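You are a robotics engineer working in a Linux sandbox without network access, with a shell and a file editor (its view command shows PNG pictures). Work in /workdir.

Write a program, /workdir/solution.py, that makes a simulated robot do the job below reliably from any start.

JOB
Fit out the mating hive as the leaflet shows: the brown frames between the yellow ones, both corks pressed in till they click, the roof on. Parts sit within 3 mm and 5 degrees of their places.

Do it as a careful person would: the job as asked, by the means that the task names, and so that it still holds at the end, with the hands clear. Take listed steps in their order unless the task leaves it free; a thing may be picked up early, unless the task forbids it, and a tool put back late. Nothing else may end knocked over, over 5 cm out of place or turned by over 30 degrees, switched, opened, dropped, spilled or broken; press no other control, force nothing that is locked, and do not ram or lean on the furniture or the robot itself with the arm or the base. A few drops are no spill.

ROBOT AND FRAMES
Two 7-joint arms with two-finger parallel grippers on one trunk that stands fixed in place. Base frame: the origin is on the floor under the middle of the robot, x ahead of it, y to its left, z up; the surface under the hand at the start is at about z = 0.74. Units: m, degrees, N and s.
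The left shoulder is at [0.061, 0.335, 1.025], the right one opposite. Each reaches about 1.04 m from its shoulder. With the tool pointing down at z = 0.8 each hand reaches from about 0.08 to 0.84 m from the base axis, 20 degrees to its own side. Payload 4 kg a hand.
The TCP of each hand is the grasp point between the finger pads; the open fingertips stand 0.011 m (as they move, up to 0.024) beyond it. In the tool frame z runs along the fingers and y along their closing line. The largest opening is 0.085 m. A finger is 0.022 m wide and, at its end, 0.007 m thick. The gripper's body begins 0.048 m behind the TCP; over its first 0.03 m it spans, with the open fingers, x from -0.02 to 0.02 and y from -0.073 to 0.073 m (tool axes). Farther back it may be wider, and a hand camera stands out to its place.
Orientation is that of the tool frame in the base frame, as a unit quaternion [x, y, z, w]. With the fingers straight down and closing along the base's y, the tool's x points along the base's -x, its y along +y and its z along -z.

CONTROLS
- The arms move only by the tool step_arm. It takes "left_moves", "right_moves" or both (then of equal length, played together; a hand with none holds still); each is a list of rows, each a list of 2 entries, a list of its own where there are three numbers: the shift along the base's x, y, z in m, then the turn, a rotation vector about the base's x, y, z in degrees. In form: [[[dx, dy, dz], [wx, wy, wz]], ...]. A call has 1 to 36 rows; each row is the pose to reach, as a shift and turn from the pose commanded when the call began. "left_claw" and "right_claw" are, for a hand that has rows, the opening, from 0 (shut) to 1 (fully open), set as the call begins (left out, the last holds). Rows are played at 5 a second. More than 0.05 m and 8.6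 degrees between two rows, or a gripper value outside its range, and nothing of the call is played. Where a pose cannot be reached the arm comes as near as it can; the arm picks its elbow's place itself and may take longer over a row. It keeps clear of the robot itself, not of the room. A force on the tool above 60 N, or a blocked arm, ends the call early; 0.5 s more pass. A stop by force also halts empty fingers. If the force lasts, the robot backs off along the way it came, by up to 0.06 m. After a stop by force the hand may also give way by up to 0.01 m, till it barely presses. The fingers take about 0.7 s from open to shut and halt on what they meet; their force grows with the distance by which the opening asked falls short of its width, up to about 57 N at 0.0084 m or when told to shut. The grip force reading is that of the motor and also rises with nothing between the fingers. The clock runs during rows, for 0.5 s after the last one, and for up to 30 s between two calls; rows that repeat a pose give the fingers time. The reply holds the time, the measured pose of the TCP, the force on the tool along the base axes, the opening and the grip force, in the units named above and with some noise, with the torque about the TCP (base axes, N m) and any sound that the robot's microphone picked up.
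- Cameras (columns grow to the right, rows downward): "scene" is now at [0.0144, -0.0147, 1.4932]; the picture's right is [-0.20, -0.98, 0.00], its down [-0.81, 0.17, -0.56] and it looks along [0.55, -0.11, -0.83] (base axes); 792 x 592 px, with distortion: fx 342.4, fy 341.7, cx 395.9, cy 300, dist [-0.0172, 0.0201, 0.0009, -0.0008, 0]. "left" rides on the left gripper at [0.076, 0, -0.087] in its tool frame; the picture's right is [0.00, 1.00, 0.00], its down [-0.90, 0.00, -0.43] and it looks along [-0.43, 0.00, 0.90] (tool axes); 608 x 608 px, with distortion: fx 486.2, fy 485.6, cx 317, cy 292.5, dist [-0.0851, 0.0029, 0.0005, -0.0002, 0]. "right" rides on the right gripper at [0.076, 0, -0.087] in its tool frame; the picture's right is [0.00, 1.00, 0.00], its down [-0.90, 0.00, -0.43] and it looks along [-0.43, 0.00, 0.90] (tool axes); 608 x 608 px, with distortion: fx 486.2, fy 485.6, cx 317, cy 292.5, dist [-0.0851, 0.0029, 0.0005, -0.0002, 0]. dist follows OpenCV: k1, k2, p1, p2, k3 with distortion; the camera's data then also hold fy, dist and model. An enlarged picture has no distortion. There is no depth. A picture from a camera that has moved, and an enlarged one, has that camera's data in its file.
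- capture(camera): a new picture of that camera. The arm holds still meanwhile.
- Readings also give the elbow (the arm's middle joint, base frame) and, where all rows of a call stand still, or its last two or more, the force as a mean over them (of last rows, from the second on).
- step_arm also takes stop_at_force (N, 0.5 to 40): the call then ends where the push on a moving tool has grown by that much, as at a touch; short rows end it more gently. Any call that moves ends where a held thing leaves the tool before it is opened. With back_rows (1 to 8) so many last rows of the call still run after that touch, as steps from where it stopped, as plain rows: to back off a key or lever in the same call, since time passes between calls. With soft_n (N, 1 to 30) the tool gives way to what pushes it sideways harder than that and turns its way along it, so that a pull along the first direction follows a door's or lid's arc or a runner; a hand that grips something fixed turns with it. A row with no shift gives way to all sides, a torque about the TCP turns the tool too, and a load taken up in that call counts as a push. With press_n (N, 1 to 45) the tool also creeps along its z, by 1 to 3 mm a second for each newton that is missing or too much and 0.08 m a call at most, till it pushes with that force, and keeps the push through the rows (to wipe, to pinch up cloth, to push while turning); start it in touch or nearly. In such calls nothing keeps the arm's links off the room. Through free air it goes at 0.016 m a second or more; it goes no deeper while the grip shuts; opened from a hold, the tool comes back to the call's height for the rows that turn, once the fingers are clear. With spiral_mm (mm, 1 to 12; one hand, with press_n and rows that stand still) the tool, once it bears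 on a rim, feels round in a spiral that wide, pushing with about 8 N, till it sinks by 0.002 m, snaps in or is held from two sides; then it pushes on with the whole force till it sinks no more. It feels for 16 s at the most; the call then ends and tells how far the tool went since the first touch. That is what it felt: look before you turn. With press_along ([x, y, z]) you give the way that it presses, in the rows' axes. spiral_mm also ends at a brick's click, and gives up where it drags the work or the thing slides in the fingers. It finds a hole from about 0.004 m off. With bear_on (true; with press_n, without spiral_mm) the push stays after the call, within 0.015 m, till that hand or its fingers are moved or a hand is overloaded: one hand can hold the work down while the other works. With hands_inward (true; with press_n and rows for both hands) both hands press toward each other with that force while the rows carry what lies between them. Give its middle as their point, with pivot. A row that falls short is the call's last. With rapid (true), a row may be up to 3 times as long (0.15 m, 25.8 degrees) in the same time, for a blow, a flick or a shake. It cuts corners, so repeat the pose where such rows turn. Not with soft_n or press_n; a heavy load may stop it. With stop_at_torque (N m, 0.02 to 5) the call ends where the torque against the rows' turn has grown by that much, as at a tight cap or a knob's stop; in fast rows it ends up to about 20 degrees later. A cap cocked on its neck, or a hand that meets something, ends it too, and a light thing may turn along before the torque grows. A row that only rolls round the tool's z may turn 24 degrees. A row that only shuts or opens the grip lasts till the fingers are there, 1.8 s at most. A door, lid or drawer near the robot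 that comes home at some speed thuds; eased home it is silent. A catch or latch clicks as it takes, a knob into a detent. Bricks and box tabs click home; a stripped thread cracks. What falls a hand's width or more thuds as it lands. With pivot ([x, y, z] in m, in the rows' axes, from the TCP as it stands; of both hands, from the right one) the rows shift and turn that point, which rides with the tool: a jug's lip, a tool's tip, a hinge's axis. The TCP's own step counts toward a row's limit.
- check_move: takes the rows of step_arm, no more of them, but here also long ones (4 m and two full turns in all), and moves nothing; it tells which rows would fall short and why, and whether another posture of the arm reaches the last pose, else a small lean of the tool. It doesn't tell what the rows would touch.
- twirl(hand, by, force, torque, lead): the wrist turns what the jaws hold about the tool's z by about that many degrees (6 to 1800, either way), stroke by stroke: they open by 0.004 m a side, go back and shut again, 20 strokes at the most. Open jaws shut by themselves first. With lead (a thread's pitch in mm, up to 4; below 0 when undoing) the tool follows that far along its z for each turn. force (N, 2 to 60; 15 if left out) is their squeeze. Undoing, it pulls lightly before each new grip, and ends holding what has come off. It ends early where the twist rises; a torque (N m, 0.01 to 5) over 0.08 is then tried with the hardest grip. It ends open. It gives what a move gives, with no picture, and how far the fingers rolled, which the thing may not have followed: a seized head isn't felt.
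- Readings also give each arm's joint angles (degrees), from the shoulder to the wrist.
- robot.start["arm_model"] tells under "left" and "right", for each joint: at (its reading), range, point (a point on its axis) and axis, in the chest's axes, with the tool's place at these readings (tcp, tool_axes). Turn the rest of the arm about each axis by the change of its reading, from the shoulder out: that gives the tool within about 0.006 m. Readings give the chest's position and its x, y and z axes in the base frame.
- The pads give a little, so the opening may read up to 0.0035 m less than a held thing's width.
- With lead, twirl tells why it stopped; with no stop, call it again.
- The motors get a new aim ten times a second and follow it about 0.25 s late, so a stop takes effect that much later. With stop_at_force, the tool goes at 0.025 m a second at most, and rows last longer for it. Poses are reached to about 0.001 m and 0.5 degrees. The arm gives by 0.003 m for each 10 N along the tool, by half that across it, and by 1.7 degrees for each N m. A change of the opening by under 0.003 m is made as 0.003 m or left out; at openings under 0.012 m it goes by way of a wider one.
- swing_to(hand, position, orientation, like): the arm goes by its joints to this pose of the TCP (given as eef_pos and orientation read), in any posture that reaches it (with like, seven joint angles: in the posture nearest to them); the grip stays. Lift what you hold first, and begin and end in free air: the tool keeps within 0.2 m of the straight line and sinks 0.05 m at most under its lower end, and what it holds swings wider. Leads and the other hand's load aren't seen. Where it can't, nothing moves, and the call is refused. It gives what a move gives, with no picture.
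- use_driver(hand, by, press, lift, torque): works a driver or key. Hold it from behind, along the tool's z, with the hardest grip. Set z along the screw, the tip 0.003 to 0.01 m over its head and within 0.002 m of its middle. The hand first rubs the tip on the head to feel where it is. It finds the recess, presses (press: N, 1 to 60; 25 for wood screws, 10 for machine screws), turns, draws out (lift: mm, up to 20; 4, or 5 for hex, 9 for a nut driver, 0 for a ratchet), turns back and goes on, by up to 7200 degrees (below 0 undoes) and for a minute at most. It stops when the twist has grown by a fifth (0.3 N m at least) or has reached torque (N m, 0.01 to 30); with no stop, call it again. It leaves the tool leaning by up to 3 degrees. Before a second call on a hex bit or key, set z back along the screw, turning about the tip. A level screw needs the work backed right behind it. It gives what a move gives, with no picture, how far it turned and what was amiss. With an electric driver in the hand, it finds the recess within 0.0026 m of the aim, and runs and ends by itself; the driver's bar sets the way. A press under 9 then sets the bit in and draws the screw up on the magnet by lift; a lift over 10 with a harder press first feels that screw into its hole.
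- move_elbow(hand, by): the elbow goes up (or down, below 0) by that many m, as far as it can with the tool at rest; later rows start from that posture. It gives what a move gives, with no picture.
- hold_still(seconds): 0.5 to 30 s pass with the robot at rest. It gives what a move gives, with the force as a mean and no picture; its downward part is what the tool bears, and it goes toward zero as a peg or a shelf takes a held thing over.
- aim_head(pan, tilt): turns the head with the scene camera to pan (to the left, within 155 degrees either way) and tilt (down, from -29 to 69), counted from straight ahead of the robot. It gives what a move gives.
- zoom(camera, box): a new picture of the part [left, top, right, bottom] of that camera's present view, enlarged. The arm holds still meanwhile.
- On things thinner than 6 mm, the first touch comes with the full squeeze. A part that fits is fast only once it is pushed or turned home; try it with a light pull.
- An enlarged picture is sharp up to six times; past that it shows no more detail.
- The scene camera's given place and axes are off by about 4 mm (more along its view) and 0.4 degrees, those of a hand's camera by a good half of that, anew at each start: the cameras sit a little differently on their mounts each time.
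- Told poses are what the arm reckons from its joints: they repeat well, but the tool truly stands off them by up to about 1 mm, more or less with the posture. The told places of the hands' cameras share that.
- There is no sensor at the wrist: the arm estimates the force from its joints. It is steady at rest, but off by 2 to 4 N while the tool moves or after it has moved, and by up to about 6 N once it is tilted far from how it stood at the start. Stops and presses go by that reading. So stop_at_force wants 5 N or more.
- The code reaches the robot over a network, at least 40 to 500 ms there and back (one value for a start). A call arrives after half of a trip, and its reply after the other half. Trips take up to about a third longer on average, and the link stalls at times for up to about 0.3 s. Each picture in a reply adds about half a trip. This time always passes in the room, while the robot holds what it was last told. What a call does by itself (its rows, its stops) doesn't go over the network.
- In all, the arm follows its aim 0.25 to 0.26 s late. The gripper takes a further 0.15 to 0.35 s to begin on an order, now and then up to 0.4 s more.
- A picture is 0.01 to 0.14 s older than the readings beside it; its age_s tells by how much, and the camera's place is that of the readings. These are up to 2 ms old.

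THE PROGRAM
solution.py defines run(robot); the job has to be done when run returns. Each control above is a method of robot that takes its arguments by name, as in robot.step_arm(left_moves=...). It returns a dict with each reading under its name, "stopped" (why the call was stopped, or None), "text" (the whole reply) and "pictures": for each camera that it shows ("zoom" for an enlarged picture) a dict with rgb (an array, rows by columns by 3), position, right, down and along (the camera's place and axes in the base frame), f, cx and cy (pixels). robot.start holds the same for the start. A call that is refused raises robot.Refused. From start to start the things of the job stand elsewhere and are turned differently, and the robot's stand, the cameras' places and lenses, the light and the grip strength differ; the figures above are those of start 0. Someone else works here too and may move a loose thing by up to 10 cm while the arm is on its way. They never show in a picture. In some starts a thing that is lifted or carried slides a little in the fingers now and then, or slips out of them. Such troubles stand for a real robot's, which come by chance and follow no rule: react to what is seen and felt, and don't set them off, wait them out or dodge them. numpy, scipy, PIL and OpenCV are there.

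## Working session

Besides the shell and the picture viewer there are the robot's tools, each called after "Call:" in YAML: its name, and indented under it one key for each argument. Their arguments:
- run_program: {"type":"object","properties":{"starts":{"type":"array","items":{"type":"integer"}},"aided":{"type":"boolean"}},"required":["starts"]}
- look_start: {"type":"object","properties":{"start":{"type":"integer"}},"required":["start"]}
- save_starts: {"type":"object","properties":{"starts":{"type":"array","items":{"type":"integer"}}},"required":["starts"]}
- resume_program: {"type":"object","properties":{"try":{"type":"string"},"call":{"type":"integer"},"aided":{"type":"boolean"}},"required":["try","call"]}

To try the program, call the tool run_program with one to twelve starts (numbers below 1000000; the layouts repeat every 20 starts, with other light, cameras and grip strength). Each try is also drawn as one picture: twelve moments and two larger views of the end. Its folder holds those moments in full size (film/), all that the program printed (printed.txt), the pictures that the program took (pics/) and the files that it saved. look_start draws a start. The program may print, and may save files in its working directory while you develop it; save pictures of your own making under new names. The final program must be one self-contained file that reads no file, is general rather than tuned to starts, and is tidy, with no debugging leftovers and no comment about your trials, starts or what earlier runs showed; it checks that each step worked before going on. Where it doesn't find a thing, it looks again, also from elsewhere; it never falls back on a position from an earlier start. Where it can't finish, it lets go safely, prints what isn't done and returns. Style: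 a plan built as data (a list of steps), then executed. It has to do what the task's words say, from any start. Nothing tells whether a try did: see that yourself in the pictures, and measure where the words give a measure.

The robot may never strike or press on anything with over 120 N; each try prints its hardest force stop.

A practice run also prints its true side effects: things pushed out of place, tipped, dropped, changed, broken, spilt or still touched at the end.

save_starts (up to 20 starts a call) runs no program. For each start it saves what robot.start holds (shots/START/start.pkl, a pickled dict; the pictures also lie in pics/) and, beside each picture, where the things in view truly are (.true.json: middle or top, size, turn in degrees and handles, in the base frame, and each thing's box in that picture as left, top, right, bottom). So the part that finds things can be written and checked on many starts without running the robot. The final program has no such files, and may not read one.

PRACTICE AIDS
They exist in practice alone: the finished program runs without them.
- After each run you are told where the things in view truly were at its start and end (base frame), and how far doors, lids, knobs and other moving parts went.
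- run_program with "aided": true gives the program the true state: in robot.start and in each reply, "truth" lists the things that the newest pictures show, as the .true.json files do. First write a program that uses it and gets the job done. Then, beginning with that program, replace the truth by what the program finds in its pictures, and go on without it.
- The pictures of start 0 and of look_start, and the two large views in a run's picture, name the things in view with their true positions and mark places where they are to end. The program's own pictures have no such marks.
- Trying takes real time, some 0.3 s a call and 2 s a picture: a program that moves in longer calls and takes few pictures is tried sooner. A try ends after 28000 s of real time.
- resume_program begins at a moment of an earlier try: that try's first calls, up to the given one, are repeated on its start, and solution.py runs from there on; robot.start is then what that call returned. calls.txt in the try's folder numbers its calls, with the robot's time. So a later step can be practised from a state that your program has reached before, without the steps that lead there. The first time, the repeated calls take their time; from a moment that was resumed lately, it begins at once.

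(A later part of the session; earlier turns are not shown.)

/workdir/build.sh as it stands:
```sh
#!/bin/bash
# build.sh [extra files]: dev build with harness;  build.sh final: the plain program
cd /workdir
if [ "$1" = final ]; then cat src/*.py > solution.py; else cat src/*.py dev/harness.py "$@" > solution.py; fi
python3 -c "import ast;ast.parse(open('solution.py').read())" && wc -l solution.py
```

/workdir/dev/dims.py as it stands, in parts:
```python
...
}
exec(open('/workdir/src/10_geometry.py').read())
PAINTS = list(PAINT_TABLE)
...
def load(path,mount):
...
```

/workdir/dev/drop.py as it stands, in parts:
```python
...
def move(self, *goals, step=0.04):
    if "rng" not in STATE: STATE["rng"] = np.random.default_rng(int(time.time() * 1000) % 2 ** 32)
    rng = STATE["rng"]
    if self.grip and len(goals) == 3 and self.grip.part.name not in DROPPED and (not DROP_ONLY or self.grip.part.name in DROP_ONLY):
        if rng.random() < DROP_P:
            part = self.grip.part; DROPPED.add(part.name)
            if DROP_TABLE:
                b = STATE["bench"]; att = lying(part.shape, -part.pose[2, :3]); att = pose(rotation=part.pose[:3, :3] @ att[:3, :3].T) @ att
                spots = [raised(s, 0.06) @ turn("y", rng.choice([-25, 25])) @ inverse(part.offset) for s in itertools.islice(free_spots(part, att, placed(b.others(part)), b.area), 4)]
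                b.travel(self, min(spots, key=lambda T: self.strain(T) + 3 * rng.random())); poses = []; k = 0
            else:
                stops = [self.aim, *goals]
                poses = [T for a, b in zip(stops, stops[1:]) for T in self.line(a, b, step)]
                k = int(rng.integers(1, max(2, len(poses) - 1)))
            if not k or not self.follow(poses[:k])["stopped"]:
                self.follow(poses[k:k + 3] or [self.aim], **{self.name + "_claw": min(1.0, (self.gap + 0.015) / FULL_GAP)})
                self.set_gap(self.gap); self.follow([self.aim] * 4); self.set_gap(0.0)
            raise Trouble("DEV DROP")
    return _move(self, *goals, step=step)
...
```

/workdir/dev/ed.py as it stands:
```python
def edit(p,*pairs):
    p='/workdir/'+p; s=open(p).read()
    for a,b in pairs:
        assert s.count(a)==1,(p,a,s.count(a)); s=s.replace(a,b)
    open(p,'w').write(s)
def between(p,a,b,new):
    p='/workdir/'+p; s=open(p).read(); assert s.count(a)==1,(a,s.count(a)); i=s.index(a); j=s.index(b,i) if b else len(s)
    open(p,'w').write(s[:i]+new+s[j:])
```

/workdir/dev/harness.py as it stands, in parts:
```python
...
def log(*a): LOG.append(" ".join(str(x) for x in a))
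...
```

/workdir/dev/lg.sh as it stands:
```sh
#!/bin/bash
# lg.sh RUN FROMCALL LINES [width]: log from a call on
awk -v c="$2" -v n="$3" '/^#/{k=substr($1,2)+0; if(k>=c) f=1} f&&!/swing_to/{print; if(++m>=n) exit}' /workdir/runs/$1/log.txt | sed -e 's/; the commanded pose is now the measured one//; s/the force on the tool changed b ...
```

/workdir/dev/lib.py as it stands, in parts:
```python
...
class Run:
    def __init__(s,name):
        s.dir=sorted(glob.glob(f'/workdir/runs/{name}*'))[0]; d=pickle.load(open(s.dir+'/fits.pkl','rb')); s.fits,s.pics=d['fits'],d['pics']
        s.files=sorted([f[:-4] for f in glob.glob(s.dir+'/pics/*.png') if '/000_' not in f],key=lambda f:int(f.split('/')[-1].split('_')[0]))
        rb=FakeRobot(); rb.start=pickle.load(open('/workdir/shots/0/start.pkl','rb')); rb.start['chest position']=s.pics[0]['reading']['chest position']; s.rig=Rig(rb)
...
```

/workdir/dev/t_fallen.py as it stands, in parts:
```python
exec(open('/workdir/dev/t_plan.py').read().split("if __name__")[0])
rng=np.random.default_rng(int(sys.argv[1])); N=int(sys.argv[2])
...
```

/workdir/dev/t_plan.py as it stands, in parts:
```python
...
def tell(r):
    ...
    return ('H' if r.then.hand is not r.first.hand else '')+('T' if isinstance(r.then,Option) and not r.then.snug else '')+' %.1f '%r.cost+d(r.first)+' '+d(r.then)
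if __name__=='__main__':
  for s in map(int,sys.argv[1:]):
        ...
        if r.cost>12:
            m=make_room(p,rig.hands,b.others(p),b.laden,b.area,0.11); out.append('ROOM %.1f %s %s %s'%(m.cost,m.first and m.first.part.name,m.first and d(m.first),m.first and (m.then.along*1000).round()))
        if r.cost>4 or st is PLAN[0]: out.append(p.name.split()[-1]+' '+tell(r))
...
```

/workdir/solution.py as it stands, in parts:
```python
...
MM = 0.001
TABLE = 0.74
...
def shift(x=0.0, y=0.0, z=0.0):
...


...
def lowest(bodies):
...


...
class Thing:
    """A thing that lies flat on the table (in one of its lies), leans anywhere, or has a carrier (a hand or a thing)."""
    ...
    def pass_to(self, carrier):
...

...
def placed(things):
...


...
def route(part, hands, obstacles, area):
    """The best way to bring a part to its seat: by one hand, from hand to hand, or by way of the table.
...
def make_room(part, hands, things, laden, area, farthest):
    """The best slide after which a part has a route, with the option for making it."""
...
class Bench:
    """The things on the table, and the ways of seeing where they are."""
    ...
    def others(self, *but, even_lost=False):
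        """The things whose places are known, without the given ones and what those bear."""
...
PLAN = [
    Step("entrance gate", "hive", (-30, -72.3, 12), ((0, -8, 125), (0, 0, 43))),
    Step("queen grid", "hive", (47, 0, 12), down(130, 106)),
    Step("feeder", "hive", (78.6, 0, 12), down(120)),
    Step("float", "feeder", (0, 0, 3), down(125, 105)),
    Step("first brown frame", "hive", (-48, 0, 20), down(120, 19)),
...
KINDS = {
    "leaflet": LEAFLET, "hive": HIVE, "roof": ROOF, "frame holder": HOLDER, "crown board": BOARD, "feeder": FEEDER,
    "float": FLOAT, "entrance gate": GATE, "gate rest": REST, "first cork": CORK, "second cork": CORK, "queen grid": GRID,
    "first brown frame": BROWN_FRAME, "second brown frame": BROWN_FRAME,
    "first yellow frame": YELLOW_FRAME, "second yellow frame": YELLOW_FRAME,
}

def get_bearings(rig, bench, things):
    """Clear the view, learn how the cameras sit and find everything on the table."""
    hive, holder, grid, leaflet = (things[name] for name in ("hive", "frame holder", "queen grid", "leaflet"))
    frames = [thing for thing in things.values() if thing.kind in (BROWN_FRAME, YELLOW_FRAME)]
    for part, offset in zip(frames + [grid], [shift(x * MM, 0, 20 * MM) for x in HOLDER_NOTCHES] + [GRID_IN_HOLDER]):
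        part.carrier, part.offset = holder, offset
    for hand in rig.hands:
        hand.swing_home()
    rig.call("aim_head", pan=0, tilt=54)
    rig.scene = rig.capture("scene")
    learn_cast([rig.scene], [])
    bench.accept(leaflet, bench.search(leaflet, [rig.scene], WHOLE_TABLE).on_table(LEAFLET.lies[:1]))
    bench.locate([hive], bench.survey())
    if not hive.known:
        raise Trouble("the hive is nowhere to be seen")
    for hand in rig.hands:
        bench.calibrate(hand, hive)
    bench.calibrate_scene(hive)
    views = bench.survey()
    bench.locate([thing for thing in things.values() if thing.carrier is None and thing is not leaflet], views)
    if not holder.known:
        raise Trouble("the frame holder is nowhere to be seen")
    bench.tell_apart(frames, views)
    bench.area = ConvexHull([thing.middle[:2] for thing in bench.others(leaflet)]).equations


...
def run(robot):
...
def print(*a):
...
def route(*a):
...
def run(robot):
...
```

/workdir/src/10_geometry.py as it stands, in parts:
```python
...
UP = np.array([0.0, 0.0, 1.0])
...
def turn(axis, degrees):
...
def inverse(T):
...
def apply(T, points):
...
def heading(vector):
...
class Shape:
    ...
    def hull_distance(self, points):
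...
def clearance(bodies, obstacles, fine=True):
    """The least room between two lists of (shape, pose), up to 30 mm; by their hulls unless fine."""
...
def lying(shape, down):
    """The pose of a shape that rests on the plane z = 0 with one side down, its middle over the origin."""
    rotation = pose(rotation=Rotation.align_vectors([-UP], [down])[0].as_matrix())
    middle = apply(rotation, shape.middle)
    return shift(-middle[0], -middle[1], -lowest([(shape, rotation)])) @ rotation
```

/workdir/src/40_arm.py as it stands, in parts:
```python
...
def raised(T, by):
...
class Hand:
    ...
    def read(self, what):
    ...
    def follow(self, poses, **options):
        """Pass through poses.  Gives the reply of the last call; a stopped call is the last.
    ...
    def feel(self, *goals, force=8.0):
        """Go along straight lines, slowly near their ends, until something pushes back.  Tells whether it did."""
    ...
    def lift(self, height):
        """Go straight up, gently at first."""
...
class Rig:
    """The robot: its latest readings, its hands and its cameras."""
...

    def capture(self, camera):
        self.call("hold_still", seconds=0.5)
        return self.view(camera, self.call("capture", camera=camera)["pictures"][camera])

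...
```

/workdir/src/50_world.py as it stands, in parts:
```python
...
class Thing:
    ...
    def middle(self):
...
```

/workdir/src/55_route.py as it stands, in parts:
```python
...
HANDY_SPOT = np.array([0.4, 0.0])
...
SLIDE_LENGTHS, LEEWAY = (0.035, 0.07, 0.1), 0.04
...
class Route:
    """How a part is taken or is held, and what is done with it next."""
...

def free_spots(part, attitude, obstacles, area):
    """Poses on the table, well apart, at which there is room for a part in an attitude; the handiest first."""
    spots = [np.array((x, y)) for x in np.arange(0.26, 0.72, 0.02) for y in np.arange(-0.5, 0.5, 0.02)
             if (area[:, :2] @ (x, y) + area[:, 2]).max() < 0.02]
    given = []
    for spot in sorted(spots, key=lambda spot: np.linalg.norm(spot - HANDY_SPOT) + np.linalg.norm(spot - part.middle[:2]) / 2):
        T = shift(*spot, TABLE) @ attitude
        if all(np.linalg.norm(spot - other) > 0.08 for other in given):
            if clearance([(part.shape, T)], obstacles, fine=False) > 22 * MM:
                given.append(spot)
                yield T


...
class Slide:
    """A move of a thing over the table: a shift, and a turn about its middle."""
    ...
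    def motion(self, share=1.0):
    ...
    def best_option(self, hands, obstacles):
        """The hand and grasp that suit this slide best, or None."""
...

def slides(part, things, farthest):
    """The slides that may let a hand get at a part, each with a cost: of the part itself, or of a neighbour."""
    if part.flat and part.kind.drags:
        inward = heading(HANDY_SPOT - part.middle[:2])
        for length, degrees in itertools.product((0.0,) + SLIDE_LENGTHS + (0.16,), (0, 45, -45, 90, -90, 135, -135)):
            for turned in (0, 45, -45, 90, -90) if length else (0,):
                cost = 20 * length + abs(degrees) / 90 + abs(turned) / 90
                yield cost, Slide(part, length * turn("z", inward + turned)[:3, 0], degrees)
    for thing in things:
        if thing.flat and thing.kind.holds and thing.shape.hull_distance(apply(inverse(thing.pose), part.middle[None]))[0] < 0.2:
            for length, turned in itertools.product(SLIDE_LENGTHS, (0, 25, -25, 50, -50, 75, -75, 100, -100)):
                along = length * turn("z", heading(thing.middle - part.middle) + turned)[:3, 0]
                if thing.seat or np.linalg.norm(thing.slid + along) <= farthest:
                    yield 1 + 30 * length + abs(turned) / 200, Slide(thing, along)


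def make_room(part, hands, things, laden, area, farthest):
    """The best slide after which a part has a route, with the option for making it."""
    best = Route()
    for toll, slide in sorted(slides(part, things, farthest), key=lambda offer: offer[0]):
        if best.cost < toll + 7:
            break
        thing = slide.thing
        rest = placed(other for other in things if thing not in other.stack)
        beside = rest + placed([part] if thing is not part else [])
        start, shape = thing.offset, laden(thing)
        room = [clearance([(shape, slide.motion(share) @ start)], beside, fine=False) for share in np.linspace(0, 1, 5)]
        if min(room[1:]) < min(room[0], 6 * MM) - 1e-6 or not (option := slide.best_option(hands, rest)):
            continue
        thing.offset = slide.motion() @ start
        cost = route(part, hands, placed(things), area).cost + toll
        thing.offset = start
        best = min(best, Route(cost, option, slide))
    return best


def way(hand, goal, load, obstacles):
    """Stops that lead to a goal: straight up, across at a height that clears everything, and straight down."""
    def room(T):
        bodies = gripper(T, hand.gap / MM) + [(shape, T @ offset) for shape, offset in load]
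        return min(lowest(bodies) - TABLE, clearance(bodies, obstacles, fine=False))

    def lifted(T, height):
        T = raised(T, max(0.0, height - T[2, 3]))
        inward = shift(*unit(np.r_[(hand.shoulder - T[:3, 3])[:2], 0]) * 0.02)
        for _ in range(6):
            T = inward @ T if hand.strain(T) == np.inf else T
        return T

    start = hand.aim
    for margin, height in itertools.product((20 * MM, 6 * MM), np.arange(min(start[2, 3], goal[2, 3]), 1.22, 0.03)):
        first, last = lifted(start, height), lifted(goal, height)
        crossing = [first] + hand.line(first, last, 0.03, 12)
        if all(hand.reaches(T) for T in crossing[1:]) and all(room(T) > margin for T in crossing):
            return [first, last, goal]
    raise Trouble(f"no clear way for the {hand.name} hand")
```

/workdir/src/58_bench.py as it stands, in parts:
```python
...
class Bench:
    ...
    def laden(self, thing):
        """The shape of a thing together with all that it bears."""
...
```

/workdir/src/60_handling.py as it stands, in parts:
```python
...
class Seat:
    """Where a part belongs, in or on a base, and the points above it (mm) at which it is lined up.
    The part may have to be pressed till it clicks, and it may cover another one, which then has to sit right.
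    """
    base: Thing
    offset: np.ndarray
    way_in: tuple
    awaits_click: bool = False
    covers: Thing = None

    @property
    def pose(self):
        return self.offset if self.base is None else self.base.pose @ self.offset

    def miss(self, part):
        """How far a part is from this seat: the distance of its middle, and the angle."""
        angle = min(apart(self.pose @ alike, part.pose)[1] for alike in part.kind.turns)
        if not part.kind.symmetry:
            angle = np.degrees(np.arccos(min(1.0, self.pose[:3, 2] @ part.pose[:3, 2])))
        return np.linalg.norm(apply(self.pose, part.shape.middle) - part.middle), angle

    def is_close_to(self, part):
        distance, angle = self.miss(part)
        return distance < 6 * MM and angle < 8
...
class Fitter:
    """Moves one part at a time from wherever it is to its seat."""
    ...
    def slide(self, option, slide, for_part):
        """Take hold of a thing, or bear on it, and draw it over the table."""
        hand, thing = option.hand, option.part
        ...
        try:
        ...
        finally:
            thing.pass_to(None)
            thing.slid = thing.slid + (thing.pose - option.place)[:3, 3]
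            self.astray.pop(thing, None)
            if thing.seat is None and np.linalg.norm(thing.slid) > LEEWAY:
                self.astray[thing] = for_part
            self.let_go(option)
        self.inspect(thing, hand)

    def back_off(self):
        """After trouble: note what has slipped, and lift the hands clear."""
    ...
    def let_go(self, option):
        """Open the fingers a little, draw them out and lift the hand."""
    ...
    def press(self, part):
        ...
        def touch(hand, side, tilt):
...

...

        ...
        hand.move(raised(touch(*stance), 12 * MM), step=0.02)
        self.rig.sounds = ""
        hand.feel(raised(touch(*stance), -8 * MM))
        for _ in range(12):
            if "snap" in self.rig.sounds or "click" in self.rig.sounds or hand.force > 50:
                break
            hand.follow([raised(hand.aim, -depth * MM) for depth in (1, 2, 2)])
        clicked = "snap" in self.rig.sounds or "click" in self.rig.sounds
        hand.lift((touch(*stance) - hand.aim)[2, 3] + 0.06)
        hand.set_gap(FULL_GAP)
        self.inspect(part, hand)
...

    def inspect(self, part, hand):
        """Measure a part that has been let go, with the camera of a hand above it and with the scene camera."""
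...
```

View /tmp/show.png

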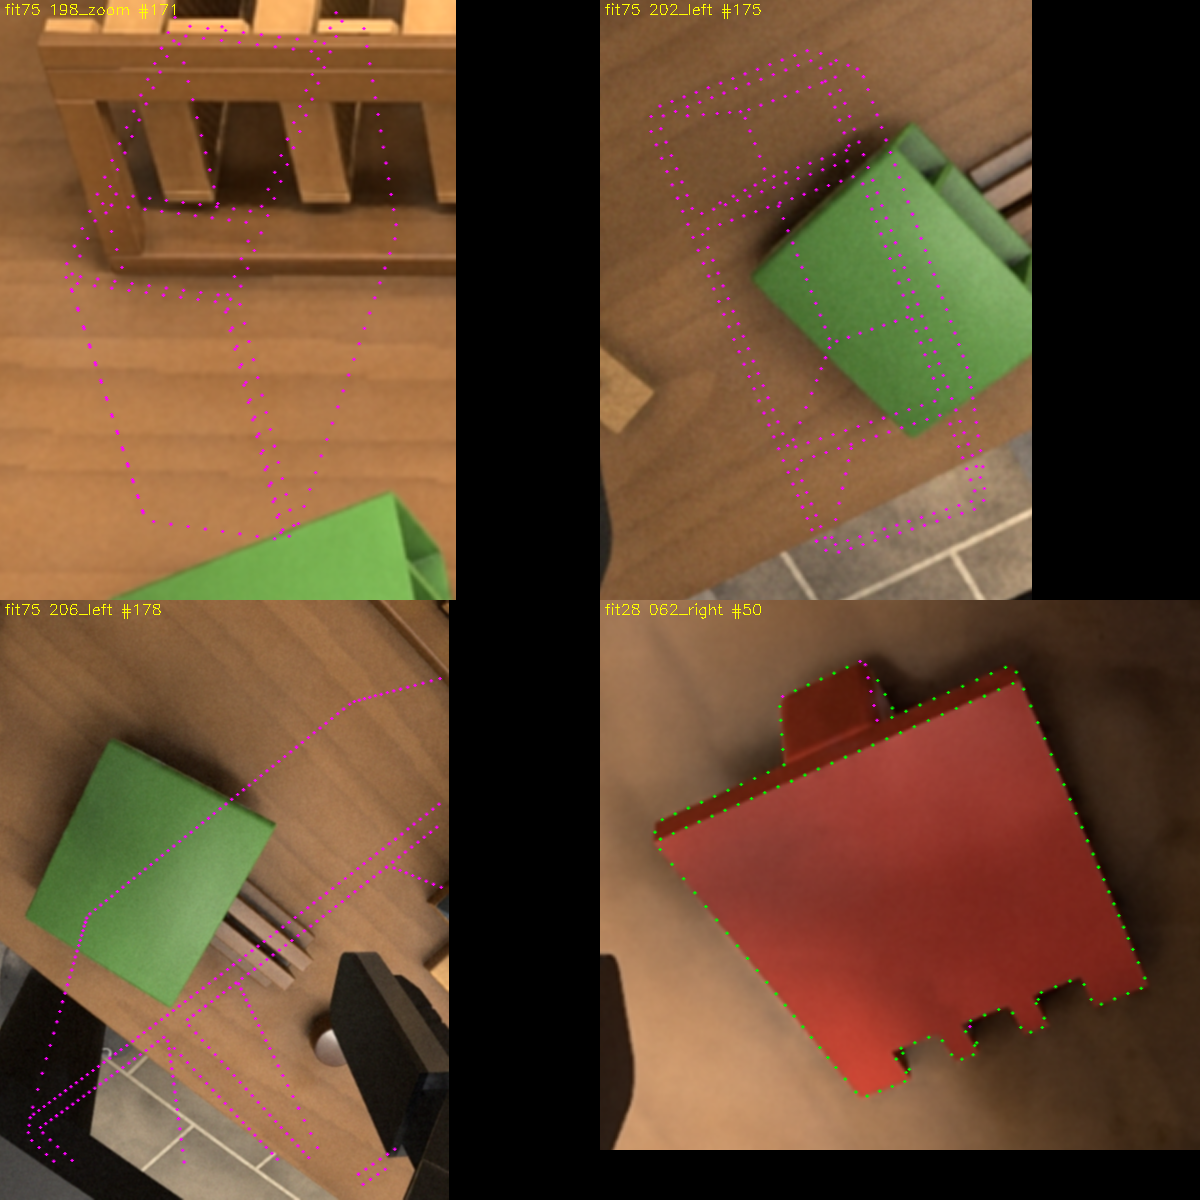

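```bash
cd /workdir && cat > dev/resume.py <<'EOF'
# resume.py RUN CALL [STOP_AFTER]: builds solution.py so that it goes on from the state that the run had at that call
import sys, pickle, glob, subprocess, numpy as np
d = pickle.load(open(sorted(glob.glob(f'/workdir/runs/{sys.argv[1]}*'))[0] + '/fits.pkl', 'rb')); call = int(sys.argv[2])
fits, pics = d['fits'], d['pics']
n = max(i for i, F in enumerate(fits) if max(pics[v[0]]['call'] for v in F['views']) <= call)
F = fits[n]; mounts = {}
for G in fits[:n + 1]:
    for i, nudge, error, cast in G['views']: mounts[pics[i]['camera']] = (error.tolist(), cast.tolist())
state = {name: (T.tolist(), c, None if lie is None else lie.tolist()) for name, T, c, lie in F['state']}
first = next(G['state'] for G in fits if len(G['state']) >= 16)
if F.get('found'):
    _, score, T = max(F['found'], key=lambda f: f[1]); state[F['names'][0]] = (T.tolist(), None, None); print('found', F['names'], score)
open('/tmp/state.py', 'w').write(f'''
R_STATE = {state!r}
R_MOUNTS = {mounts!r}
R_AREA = {[T[:2, 3].tolist() for name, T, c, lie in first if name != "leaflet"]!r}
R_STOP = {(sys.argv[3].replace("_", " ") if len(sys.argv) > 3 else None)!r}
_rig_init = Rig.__init__
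def rig_init(self, robot):
    class Proxy:
        def __getattr__(s, k): return getattr(robot, k)
    p = Proxy(); r = robot.hold_still(seconds=0.5); p.start = dict(r, pictures=robot.capture(camera="scene")["pictures"]); _rig_init(self, p)
Rig.__init__ = rig_init
def get_bearings(rig, bench, things):
    rig.scene = rig.capture("scene")
    for c, (e, cast) in R_MOUNTS.items(): rig.mounts[c].error, rig.mounts[c].cast = np.array(e), np.array(cast)
    for name, (T, c, lie) in R_STATE.items():
        t = things[name]; t.offset = np.array(T); t.lie = None if lie is None else np.array(lie)
        if lie is None and c is None:
            for L in t.kind.lies:
                if max((t.pose @ a)[2, :3] @ L[2, :3] for a in t.kind.turns) > 0.9995 and lowest(placed([t])) < TABLE + 0.002:
                    t.offset = max((t.pose @ a for a in t.kind.turns), key=lambda T: T[2, :3] @ L[2, :3]); t.lie = L
    for name, (T, c, lie) in R_STATE.items():
        if c in things: things[name].pass_to(things[c])
        elif c: things[name].lost = True
    for t in things.values():
        if t.seat and t.carrier is t.seat.base: t.seat.awaits_click = t.seat.awaits_click and (t.pose - t.seat.pose)[2, 3] > 1 * MM
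    bench.area = ConvexHull(R_AREA).equations
_advance4 = Fitter.advance
def advance(self, part):
    names = [s.part for s in PLAN]
    if R_STOP and names.index(part.name) > names.index(R_STOP): raise SystemError("dev stop")
    _advance4(self, part)
Fitter.advance = advance
''')
subprocess.run(['/workdir/build.sh', '/tmp/state.py'] + sys.argv[4:])
EOF
cat > dev/t_state.py <<'EOF'
# t_state.py RUN CALL PART: plan offline from a run's state
import subprocess,sys
subprocess.run(['python3','/workdir/dev/resume.py',sys.argv[1],sys.argv[2]],capture_output=True)
exec(open('/workdir/dev/t_plan.py').read().split("if __name__")[0])
src=open('/tmp/state.py').read(); exec(src.split('_rig_init = ')[0]); exec('def get_bearings'+src.split('def get_bearings')[1].split('_advance4')[0].replace('rig.scene = rig.capture("scene")','pass'))
rig=Run(sys.argv[1]).rig; th={n:Thing(n,k) for n,k in KINDS.items()}; b=Bench(rig,list(th.values()))
for st in PLAN: th[st.part].seat=Seat(th[st.base],pose(np.array(st.place)*MM),st.way_in)
get_bearings(rig,b,th); p=th[sys.argv[3].replace('_',' ')]
if __name__=='__main__':
    t0=time.time(); r=route(p,rig.hands,placed(b.others(p)),b.area); print(tell(r),'%.0fs'%(time.time()-t0))
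    m=make_room(p,rig.hands,b.others(p),b.laden,b.area,0.11); print('ROOM %.1f'%m.cost,m.first and (m.first.part.name,d(m.first),(m.then.along*1000).round(),m.then.degrees),'%.0fs'%(time.time()-t0))
EOF
cat > /tmp/e.py <<'EOF'
exec(open('dev/ed.py').read())
edit('src/60_handling.py',
("""        self.rig.sounds = ""
        hand.feel(raised(touch(*stance), -8 * MM))
        for _ in range(12):
            if "snap" in self.rig.sounds or "click" in self.rig.sounds or hand.force > 50:
                break
            hand.follow([raised(hand.aim, -depth * MM) for depth in (1, 2, 2)])
        clicked = "snap" in self.rig.sounds or "click" in self.rig.sounds
        hand.lift((touch(*stance) - hand.aim)[2, 3] + 0.06)
""", """        self.rig.sounds, idle = "", hand.read("wrist_force")
        hand.feel(raised(touch(*stance), -8 * MM))
        while not self.rig.clicked and hand.force < 52 and (touch(*stance) - hand.aim)[2, 3] < 0.07:
            yielded = shift(*0.15 * MM * (hand.read("wrist_force") - idle)[:2]) @ hand.aim
            hand.follow([raised(yielded, -depth * MM) for depth in (1, 2, 2)])
        clicked = self.rig.clicked
        hand.lift((touch(*stance) - hand.aim)[2, 3] + 0.06)
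"""))
edit('src/40_arm.py',
("""    def capture(self, camera):
""", """    @property
    def clicked(self):
        return "snap" in self.sounds or "click" in self.sounds

    def capture(self, camera):
"""))
EOF
python3 /tmp/e.py; export OMP_NUM_THREADS=1 OPENBLAS_NUM_THREADS=1; python3 dev/t_state.py 020_start116 178 feeder 2>&1 | tail -5
```

```text
NONE 0s
ROOM 20.0 None 78s
```

```bash
cd /workdir && cat > /tmp/e.py <<'EOF'
exec(open('dev/ed.py').read())
edit('src/10_geometry.py',
("""    return shift(-middle[0], -middle[1], -lowest([(shape, rotation)])) @ rotation
""", """    return shift(-middle[0], -middle[1], -lowest([(shape, rotation)])) @ rotation


def settled(shape, T):
    \"\"\"The pose in which a leaning shape comes to rest on the table once its prop is gone.\"\"\"
    down = min(shape.steady_sides @ T[:3, :3].T, key=lambda side: side[2])
    rotation = pose(rotation=Rotation.align_vectors([-UP], [down])[0].as_matrix() @ T[:3, :3])
    spot = apply(T, shape.middle) - apply(rotation, shape.middle)
    return shift(*spot[:2], TABLE - lowest([(shape, rotation)])) @ rotation
"""))
between('src/55_route.py', "def slides(part", "def way(hand", '''def slides(part, things, farthest):
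    """The slides that may let a hand get at a part, each with a cost: of the part itself, or of a neighbour."""
    if part.carrier is None and part.kind.drags:
        inward = heading(HANDY_SPOT - part.middle[:2])
        for length, degrees in itertools.product((0.0,) + SLIDE_LENGTHS + (0.16,), (0, 45, -45, 90, -90, 135, -135)):
            for turned in range(-135, 181, 45) if length else (0,):
                cost = 20 * length + abs(degrees) / 90 + abs(turned) / 180
                yield cost, Slide(part, length * turn("z", inward + turned)[:3, 0], degrees)
    for thing in things:
        if thing.flat and thing.kind.holds and thing.shape.hull_distance(apply(inverse(thing.pose), part.middle[None]))[0] < 0.2:
            for length, turned in itertools.product(SLIDE_LENGTHS, (0, 25, -25, 50, -50, 75, -75, 100, -100)):
                along = length * turn("z", heading(thing.middle - part.middle) + turned)[:3, 0]
                if thing.seat or np.linalg.norm(thing.slid + along) <= farthest:
                    yield 1 + 30 * length + abs(turned) / 200, Slide(thing, along)


def make_room(part, hands, things, laden, area, farthest):
    """The best slide after which a part has a route, with the option for making it."""
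    best = Route()
    for toll, slide in sorted(slides(part, things, farthest), key=lambda offer: offer[0]):
        if best.cost < toll + 7:
            break
        thing = slide.thing
        if outside(area, thing.middle + slide.along) > max(0.02, outside(area, thing.middle)):
            continue
        rest = placed(other for other in things if thing not in other.stack)
        beside = rest + placed([part] if thing is not part else [])
        start, shape = thing.offset, laden(thing)
        end = settled(thing.shape, slide.motion() @ start)
        room = [clearance([(shape, T)], beside, fine=False) for T in [slide.motion(s) @ start for s in np.linspace(0, 1, 5)] + [end]]
        if min(room[1:]) < min(room[0], 6 * MM) - 1 * MM or not (option := slide.best_option(hands, rest)):
            continue
        thing.offset = end
        cost = route(part, hands, placed(things), area).cost + toll
        thing.offset = start
        best = min(best, Route(cost, option, slide))
    return best


''')
edit('src/55_route.py',
("""def free_spots(part""", '''def outside(area, point):
    """How far a point lies beyond the part of the table that is in use."""
    return (area[:, :2] @ point[:2] + area[:, 2]).max()


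def free_spots(part'''),
("""             if (area[:, :2] @ (x, y) + area[:, 2]).max() < 0.02]""", """             if outside(area, (x, y)) < 0.02]"""))
edit('src/60_handling.py',
("""            thing.pass_to(None)
            thing.slid =""", """            thing.pass_to(None)
            thing.pose = settled(thing.shape, thing.pose)
            thing.slid ="""))
EOF
python3 /tmp/e.py; export OMP_NUM_THREADS=1 OPENBLAS_NUM_THREADS=1; python3 dev/t_state.py 020_start116 178 feeder 2>&1 | tail -5
```

```text
NONE 0s
ROOM 7.1 ('feeder', 'r2:0.5+0.0(22,0,50)', array([25., 25.,  0.]), 0) 2s
```

```bash
cd /workdir && cat > /tmp/e.py <<'EOF'
exec(open('dev/ed.py').read())
edit('src/60_handling.py',
("""            thing.pose = settled(thing.shape, thing.pose)
""", """            thing.pose, thing.lost = settled(thing.shape, thing.pose), not thing.flat
"""),
("""            self.let_go(option)
        self.inspect(thing, hand)
""", """            self.let_go(option)
        if not thing.lost:
            self.inspect(thing, hand)
"""))
EOF
python3 /tmp/e.py; python3 dev/resume.py 020_start116 178 feeder; sed -n 176,180p runs/020_start116/calls.txt | cut -c1-150
```

```text
2574 solution.py
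found ['feeder'] 0.5620607660932466
176 433.8 s step_arm
177 434.8 s hold_still
178 434.9 s capture
179 468.2 s step_arm
180 470.6 s swing_to
```

Call:
resume_program:
  try: "020_start116"
  call: 178
  aided: true

```text
start 116: the program ran to its end; ended at 678 s after 103 calls; force stops 0; side effects: none; picture: runs/021_start116/film.png
truly, at the start (base frame, m): mating hive middle [0.557, -0.129, 0.802], turned -91.0 degrees; foundation frame middle [0.679, 0.114, 0.811], turned -90.0 degrees; comb frame middle [0.679, 0.214, 0.811], turned -90.0 degrees; comb frame middle [0.679, 0.164, 0.811], turned -90.0 degrees; foundation frame middle [0.679, 0.064, 0.811], turned -90.0 degrees; queen grid middle [0.679, 0.022, 0.807], turned -90.0 degrees; syrup feeder middle [0.444, 0.165, 0.79], turned 90.0 degrees; feeder float middle [0.429, 0.321, 0.791], turned -71.0 degrees; entrance gate middle [0.549, 0.063, 0.745], turned 175.0 degrees; crown board middle [0.7, -0.478, 0.752], turned -6.0 degrees; hive roof middle [0.42, -0.452, 0.781], turned -99.0 degrees; feed hole cork middle [0.392, -0.034, 0.751], turned -28.0 degrees; feed hole cork middle [0.423, -0.135, 0.751], turned -31.0 degrees; gate rest middle [0.41, 0.065, 0.753], turned -90.0 degrees; frame holder middle [0.679, 0.124, 0.802], turned -90.0 degrees
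truly, at the end (base frame, m): mating hive middle [0.557, -0.129, 0.802], turned -91.0 degrees; foundation frame middle [0.679, 0.114, 0.811], turned -90.0 degrees; comb frame middle [0.679, 0.214, 0.811], turned -90.0 degrees; comb frame middle [0.679, 0.164, 0.811], turned -90.0 degrees; foundation frame middle [0.679, 0.064, 0.811], turned -90.0 degrees; queen grid middle [0.573, -0.176, 0.807], turned -91.0 degrees; syrup feeder middle [0.572, -0.208, 0.802], turned -92.0 degrees; feeder float middle [0.429, 0.321, 0.791], turned -71.0 degrees; entrance gate middle [0.49, -0.098, 0.783], turned -91.0 degrees; crown board middle [0.7, -0.478, 0.752], turned -6.0 degrees; hive roof middle [0.42, -0.452, 0.781], turned -99.0 degrees; feed hole cork middle [0.392, -0.034, 0.751], turned -28.0 degrees; feed hole cork middle [0.423, -0.135, 0.751], turned -31.0 degrees; leaflet middle [0.903, -0.115, 0.873], turned -88.0 degrees; frame holder middle [0.679, 0.124, 0.802], turned -90.0 degrees; gate rest middle [0.411, 0.062, 0.753], turned -88.0 degrees
CRASH (dev stop)
```

```bash
cd /workdir && dev/lg.sh 021_start116 1 90 175 | grep -v "fit[0-9]* tol4"
```

```text
#3 t442 L n14 d(-131.9,395.0,154.5)  at(279,550,1120) err(-1.1,0.3,-0.1) 0.2deg F(-1,0,-1) gap84.8 j(-11,-2,34,94,1,87,25)
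#7 t447 R n1 d(0.0,0.0,0.0) claw=0.64 at(280,-550,1120) err(0.0,0.0,0.0) 0.0deg F(1,-1,2) gap54.0
#8 t452 R n21 d(117.5,701.6,-147.5)  at(398,151,972) err(0.2,-0.4,-0.4) 0.3deg F(2,-1,3) gap54.0 j(34,51,-56,59,43,88,26)
   fit0 tol1.5 feeder 0.68 mv0.6/0.8 e(-0.4,0.1,0.8)/3.6
#11 t461 R n36 d(1.0,1.2,-124.3) force=8.0 at(399,153,848) err(0.3,-0.2,-0.3) 0.1deg F(1,-2,2) gap53.6 j(33,59,-53,69,47,74,20)
#12 t462 R n1 d(-0.1,0.1,-1.4) force=8.0 at(399,152,847) err(0.5,-0.5,0.4) 0.1deg F(1,-1,3) gap53.6
   fit1 tol1.5 feeder 0.67 mv0.3/1.4 e(-0.5,0.3,0.6)/-0.1
#15 t467 R n17 d(1.4,-0.7,-25.2) force=8.0 at(400,153,821) err(-0.4,0.4,-0.3) 0.3deg F(2,-1,2) gap53.6
#16 t468 R n1 d(0.0,0.0,0.0) claw=0.64 at(400,153,821) err(-0.2,0.3,-0.0) 0.2deg F(2,-1,2) gap53.6
#17 t471 R n12 d(25.0,24.5,0.0) n=12 along=[ 0  0 -1] at(425,177,804) err(0.2,0.0,-17.0) 0.4deg F(-1,-2,3) gap54.0
time_s: 470.9
left_eef_pos: [0.2798, 0.5501, 1.1201]
left_orientation: [0.985, 0.173, -0.001, -0.001]
left_wrist_force: [-1.1, 0.2, 0.1]
left_moment: [-0.17, -0.23, -0.02]
left_finger_gap: 0.0848
left_grip_force: 0.1
left_joint angles: [-30.6, -0.8, 14.3, 93.7, 0.4, 87.1, 25.1]
left_elbow: [0.0531, 0.3331, 1.4459]
right_eef_pos: [0.4249, 0.1769, 0.8044]
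right_orientation: [0.61, 0.792, -0.001, 0.001]
right_wrist_force: [-1.4, -1.9, 3.3]
right_moment: [0.32, -0.28, 0.22]
right_finger_gap: 0.054
right_grip_force: 0.0
right_joint angles: [34.5, 65.8, -51.8, 61.0, 48.7, 73.1, 24.3]
right_elbow: [0.379, -0.1199, 1.202]
right joints allow a turn about the tool's z of: [250.0, -160.0]
chest position: [-0.0003, -0.0001, 1.0249]
chest axes: [[1.0, 0.0, 0.0], [0.0, 1.0, 0.0], [0.0, 0.0, 1.0]]
head pan, tilt: [0.0, 54.0]
#18 t472 R n1 d(0.0,0.0,0.0) claw=0.64 at(425,177,804) err(0.0,0.0,0.0) 0.0deg F(-1,-1,3) gap54.0
#19 t473 R n3 d(-0.0,0.1,25.0)  at(425,177,829) err(0.0,-0.2,-0.7) 0.0deg F(0,-2,2) gap53.6
#20 t475 R n9 d(0.0,0.0,80.0)  at(425,177,909) err(-0.2,-0.0,-0.3) 0.2deg F(-0,-1,2) gap54.0
===== feeder cpu 3
#21 t480 R n22 d(-144.9,-726.9,210.8)  at(279,-550,1120) err(-0.6,-0.5,-0.1) 0.4deg F(1,-2,2) gap53.6 j(-68,1,-22,92,0,87,25)
   change 367 marks (403,162,740)
#26 t488 L n14 d(165.0,-408.6,-13.1)  at(445,142,1107) err(0.6,-0.2,-0.2) 0.2deg F(-1,0,-1) gap84.8 j(6,8,-23,88,4,72,-4)
   fit2 tol1.5 float 0.55 mv0.4/0.0 e(-0.2,0.8,-0.1)/0.2
   fit4 tol1.5 gate rest 0.62 mv0.7/0.2 e(-0.4,-0.4,-0.2)/0.1
   fit5 tol1.5 first cork 0.64 mv0.3/0.0 e(-0.2,0.2,-0.0)
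   search6 on_table feeder 0.54 (414,155,761) yaw 179 up(1.00,0.00,-0.00) e(-0.4,-0.5,-0.5)/75.1 2.8s
   search6 on_table feeder 0.54 (414,155,761) yaw 179 up(1.00,-0.00,0.00) e(-0.4,-0.5,-0.5)/75.1 2.8s
   search6 at feeder 0.55 (414,155,761) yaw -149 up(1.00,-0.03,-0.01) e(0.2,-0.1,-0.6)/-73.2 0.1s
   search6 anyhow feeder 0.55 (414,155,761) yaw 31 up(-1.00,0.03,-0.01) e(0.2,-0.1,-0.6)/-72.9 37.1s
   search6 anyhow feeder 0.55 (414,155,761) yaw 31 up(-1.00,-0.03,0.01) e(0.2,-0.1,-0.6)/-73.0 33.6s
#29 t523 L n11 d(-21.4,22.2,-155.1)  at(424,163,952) err(0.0,-1.1,0.1) 0.2deg F(-1,1,-0) gap84.8 j(24,17,-13,107,19,56,-90)
   search7 on_table feeder 0.58 (415,155,762) yaw 11 up(1.00,0.00,-0.00) e(0.8,-0.3,0.4)/87.2 4.0s
   search7 at feeder 0.58 (415,155,762) yaw -1 up(1.00,0.01,-0.00) e(0.6,-0.2,0.4)/74.9 0.3s
   search7 anyhow feeder 0.58 (415,155,762) yaw 175 up(-1.00,-0.02,-0.01) e(0.7,-0.2,0.5)/70.8 31.9s
===== feeder cpu 117
  > slide feeder left cost 4.9 (22, 0, 50) tilt 0 strain 0.0 crowd 0.0 drop 0 swivel 0
#32 t558 L n14 d(-143.5,386.2,168.2)  at(280,550,1120) err(-0.5,-0.1,0.3) 0.2deg F(-0,1,-0) gap84.8 j(-18,-1,27,94,0,87,25)
#36 t562 L n1 d(0.0,0.0,0.0) claw=0.64 at(280,550,1120) err(0.0,1.0,0.0) 0.0deg F(-1,0,-1) gap54.0
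#37 t565 L n14 d(135.2,-394.9,-164.2)  at(415,155,956) err(0.0,0.1,-0.4) 0.2deg F(-2,2,-0) gap54.0 j(19,18,-8,103,3,59,-43)
   fit8 tol1.5 feeder 0.47 mv1.0/0.1 e(-0.0,-0.6,-0.1)/-53.5
   search10 on_table feeder 0.47 (413,154,761) yaw -166 up(1.00,-0.00,0.00) e(-0.8,-0.8,-0.6)/-89.8 0.5s
#40 t575 L n36 d(-1.6,-0.6,-124.1) force=8.0 at(414,155,832) err(0.4,0.7,-0.0) 0.4deg F(-0,0,-0) gap54.0 j(21,30,-7,114,5,37,-45)
#41 t576 L n1 d(-0.1,-0.1,-1.5) force=8.0 at(414,154,831) err(0.5,-0.4,0.5) 0.3deg F(0,-0,-1) gap54.0
   fit11 tol1.5 feeder 0.40 mv0.6/0.2 e(-0.8,-0.9,-0.0)/-86.2
   search13 on_table feeder 0.34 (411,153,761) yaw -144 up(1.00,-0.00,-0.00) e(-3.2,-1.6,-0.5)/-68.3 1.0s
#44 t582 L n16 d(-0.1,-0.0,-24.5) force=8.0 at(413,155,806) err(-0.1,0.6,-0.3) 0.4deg F(-1,1,0) gap54.0
#45 t583 L n1 d(0.0,0.0,0.0) claw=0.64 at(413,155,806) err(-0.1,0.4,0.1) 0.3deg F(-1,1,0) gap54.0
#46 t586 L n12 d(27.0,22.3,0.0) n=12 along=[ 0  0 -1] at(441,174,804) err(0.7,-2.6,-2.0) 0.5deg F(-4,-3,13) gap54.9
#47 t586 L n1 d(0.0,0.0,0.0) claw=0.64 at(441,174,804) err(0.0,0.0,0.0) 0.0deg F(-4,-3,12) gap54.9
#48 t588 L n3 d(-0.2,0.1,25.0)  at(440,177,823) err(-1.1,2.6,-6.1) 0.5deg F(-1,1,-3) gap54.0
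#49 t588 L n1 d(1.1,-2.6,6.1)  at(441,174,828) err(0.4,0.1,-0.5) 0.2deg F(-1,1,-2) gap54.0
#50 t591 L n9 d(0.0,0.0,80.0)  at(441,174,909) err(-0.1,0.2,0.0) 0.1deg F(-1,1,-2) gap54.0
   fit14 tol1.5 feeder 0.51 mv2.6/0.1 e(-0.5,-0.7,0.1)/-37.8
   search16 on_table feeder 0.48 (440,176,761) yaw -169 up(1.00,-0.00,0.00) e(-1.2,-0.9,-0.5)/86.7 0.6s
===== feeder cpu 122
  > take feeder left cost 4.9 (-9, -56.7, 94) tilt 40 strain 1.9 crowd 0.0 drop 0 swivel 0
#54 t597 L n14 d(-160.9,375.9,211.4)  at(280,550,1120) err(0.5,0.4,-0.1) 0.3deg F(-2,0,-1) gap54.0 j(-24,-1,22,94,0,87,25)
#58 t602 L n1 d(0.0,0.0,0.0) claw=0.19 at(280,550,1120) err(0.0,0.0,0.0) 0.0deg F(-2,0,-1) gap16.0
#59 t606 L n16 d(233.2,-432.8,-205.2)  at(513,117,914) err(-0.5,-0.7,-0.4) 0.4deg F(-2,3,1) gap16.0 j(42,56,8,54,18,102,-141)
   fit17 tol1.5 feeder 0.60 mv1.1/0.2 e(0.2,-1.3,0.4)/85.8
#62 t615 L n36 d(0.9,-0.5,-123.2) force=8.0 at(514,117,792) err(-0.4,-0.4,0.2) 0.3deg F(-2,3,1) gap16.0 j(42,66,7,57,17,90,-146)
#63 t616 L n1 d(0.1,0.1,-1.5) force=8.0 at(514,117,790) err(-0.5,-0.2,-0.0) 0.3deg F(-2,3,1) gap16.0
   fit18 tol1.5 feeder 0.59 mv1.4/0.3 e(0.1,-0.5,-0.7)/-5.2
#66 t621 L n17 d(-3.7,16.7,-20.2) force=8.0 at(511,134,770) err(0.3,-0.0,0.2) 0.5deg F(-2,3,1) gap16.0
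#67 t622 L n1 d(0.0,0.0,0.0) claw=0.0 at(511,134,770) err(0.3,-0.0,0.1) 0.3deg F(-2,3,1) gap2.9
#68 t624 L n7 d(0.0,0.0,40.0)  at(511,133,810) err(0.1,-0.2,0.6) 0.4deg F(-1,4,-3) gap2.9
===== feeder cpu 123
  > hand_over
#69 t627 L n11 d(26.1,28.3,168.7)  at(537,162,979) err(-0.1,-0.2,0.3) 0.2deg F(-1,-1,-2) gap2.9 j(-11,30,-20,89,-21,61,-87)
   fit19 tol1.5 feeder 0.54 mv1.8/0.4 e(-0.8,0.8,0.4)/0.1 inhand(1.1,0.2,-1.2,-0.2,0.4,0.0)
```

```bash
cd /workdir && grep -h "left the tool" runs/0{10,11,12,13,20}_*/log.txt | grep "^#" | sed -E 's/^#[0-9]+ t[0-9]+ //; s/err.*(row [0-9]+).*tool/\1/' | cut -c1-120; for f in runs/0{10,11,12,13,20}_*/log.txt; do grep -h "PRINT.*\(left the tool\|slipped\)" $f | cut -d: -f1; done | sort | uniq -c
```

```text
L n11 d(0.0,0.0,129.8)  at(542,311,932) row 8; the commanded pose is now the measured one
L n35 d(0.0,-0.0,-105.6) force=8.0 at(617,-28,938) row 17; the commanded pose is now the measured one
R n13 d(70.3,-100.4,120.3)  at(382,21,974) row 7; the commanded pose is now the measured one {'heard': 'thud'}
L n12 d(0.0,0.0,150.0)  at(390,406,953) row 10; the commanded pose is now the measured one
R n25 d(162.2,295.7,18.7)  at(477,-228,1015) row 18; the commanded pose is now the measured one
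R n13 d(-4.9,-277.0,115.8)  at(420,20,1013) row 11; the commanded pose is now the measured one {'heard': 'thud'}
R n7 d(0.0,0.0,40.0)  at(360,-137,875) row 7; the commanded pose is now the measured one
L n23 d(-325.6,-110.1,67.8)  at(717,118,927) row 8; the commanded pose is now the measured one {'heard': 'thud'}
R n35 d(-0.0,-0.0,-106.9) force=8.0 at(620,-140,891) row 27; the commanded pose is now the measured one
L n11 d(0.0,0.0,129.9)  at(608,185,963) row 9; the commanded pose is now the measured one
R n7 d(0.0,0.0,40.0)  at(464,-368,875) row 7; the commanded pose is now the measured one
L n7 d(0.0,0.0,40.0)  at(487,231,887) row 7; the commanded pose is now the measured one
R n7 d(0.0,0.0,40.0)  at(600,-388,805) row 6; the commanded pose is now the measured one
R n7 d(0.0,0.0,40.0)  at(408,30,815) row 7; the commanded pose is now the measured one
R n7 d(0.0,0.0,40.0)  at(667,-474,820) row 7; the commanded pose is now the measured one
L n21 d(166.0,-592.3,99.8)  at(474,47,1010) row 14; the commanded pose is now the measured one {'heard': 'thud'}
R n12 d(0.0,0.0,154.1)  at(550,129,924) row 10; the commanded pose is now the measured one
L n11 d(0.0,0.0,129.8)  at(521,301,978) row 10; the commanded pose is now the measured one
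L n11 d(0.0,0.0,129.8)  at(506,151,950) row 8; the commanded pose is now the measured one
R n7 d(0.0,0.0,40.0)  at(475,210,888) row 7; the commanded pose is now the measured one
R n29 d(186.8,-369.6,92.0)  at(424,144,1009) row 6; the commanded pose is now the measured one {'heard': 'thud'}
L n22 d(86.8,-431.5,92.0)  at(391,123,1008) row 10; the commanded pose is now the measured one {'heard': 'thud'}
R n7 d(0.0,0.0,40.0)  at(328,-444,875) row 7; the commanded pose is now the measured one
L n11 d(0.0,0.0,129.8)  at(673,350,926) row 7; the commanded pose is now the measured one
R n7 d(0.0,0.0,40.0)  at(529,-226,874) row 7; the commanded pose is now the measured one
      2 PRINT crown board
      3 PRINT entrance gate
      5 PRINT feeder
      2 PRINT first brown frame
      1 PRINT first yellow frame
      1 PRINT float
      3 PRINT queen grid
      5 PRINT roof
      1 PRINT second cork
      2 PRINT second yellow frame
```

```bash
cd /workdir && cat >> dev/drop.py <<'EOF'
GIVEN_UP = set(); TRIES = Counter(); GIVE_UP = 11
_fitted = Thing.fitted
Thing.fitted = property(lambda self: self.name in GIVEN_UP or _fitted.fget(self))
_advance5 = Fitter.advance
def advance(self, part):
    TRIES[part.name] += 1
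    if TRIES[part.name] > GIVE_UP + 2 * part.seat.clicks if hasattr(part.seat, "clicks") else TRIES[part.name] > GIVE_UP or part.seat.base.name in GIVEN_UP or part.name == "roof" and "crown board" in GIVEN_UP:
        GIVEN_UP.add(part.name); print("GIVEN UP " + part.name); return
    _advance5(self, part)
Fitter.advance = advance
def print(*a):
    log("PRINT", *a)
    if "DEV DROP" in a[0] or "GIVEN" in a[0] or "left the tool" in a[0]: builtins.print("[%d]" % STATE.get("calls", 0), a[0].split(":")[0], "slip" * ("left the tool" in a[0]))
EOF
sed -i 's/k = int(rng.integers(1, max(2, len(poses) - 1)))/k = int(rng.integers(1, max(2, int(0.8 * len(poses)))))/' dev/drop.py
cat > /tmp/cfg.py <<'EOF'
DROP_P = 0.6
EOF
./build.sh dev/drop.py /tmp/cfg.py
```

```text
2587 solution.py
```

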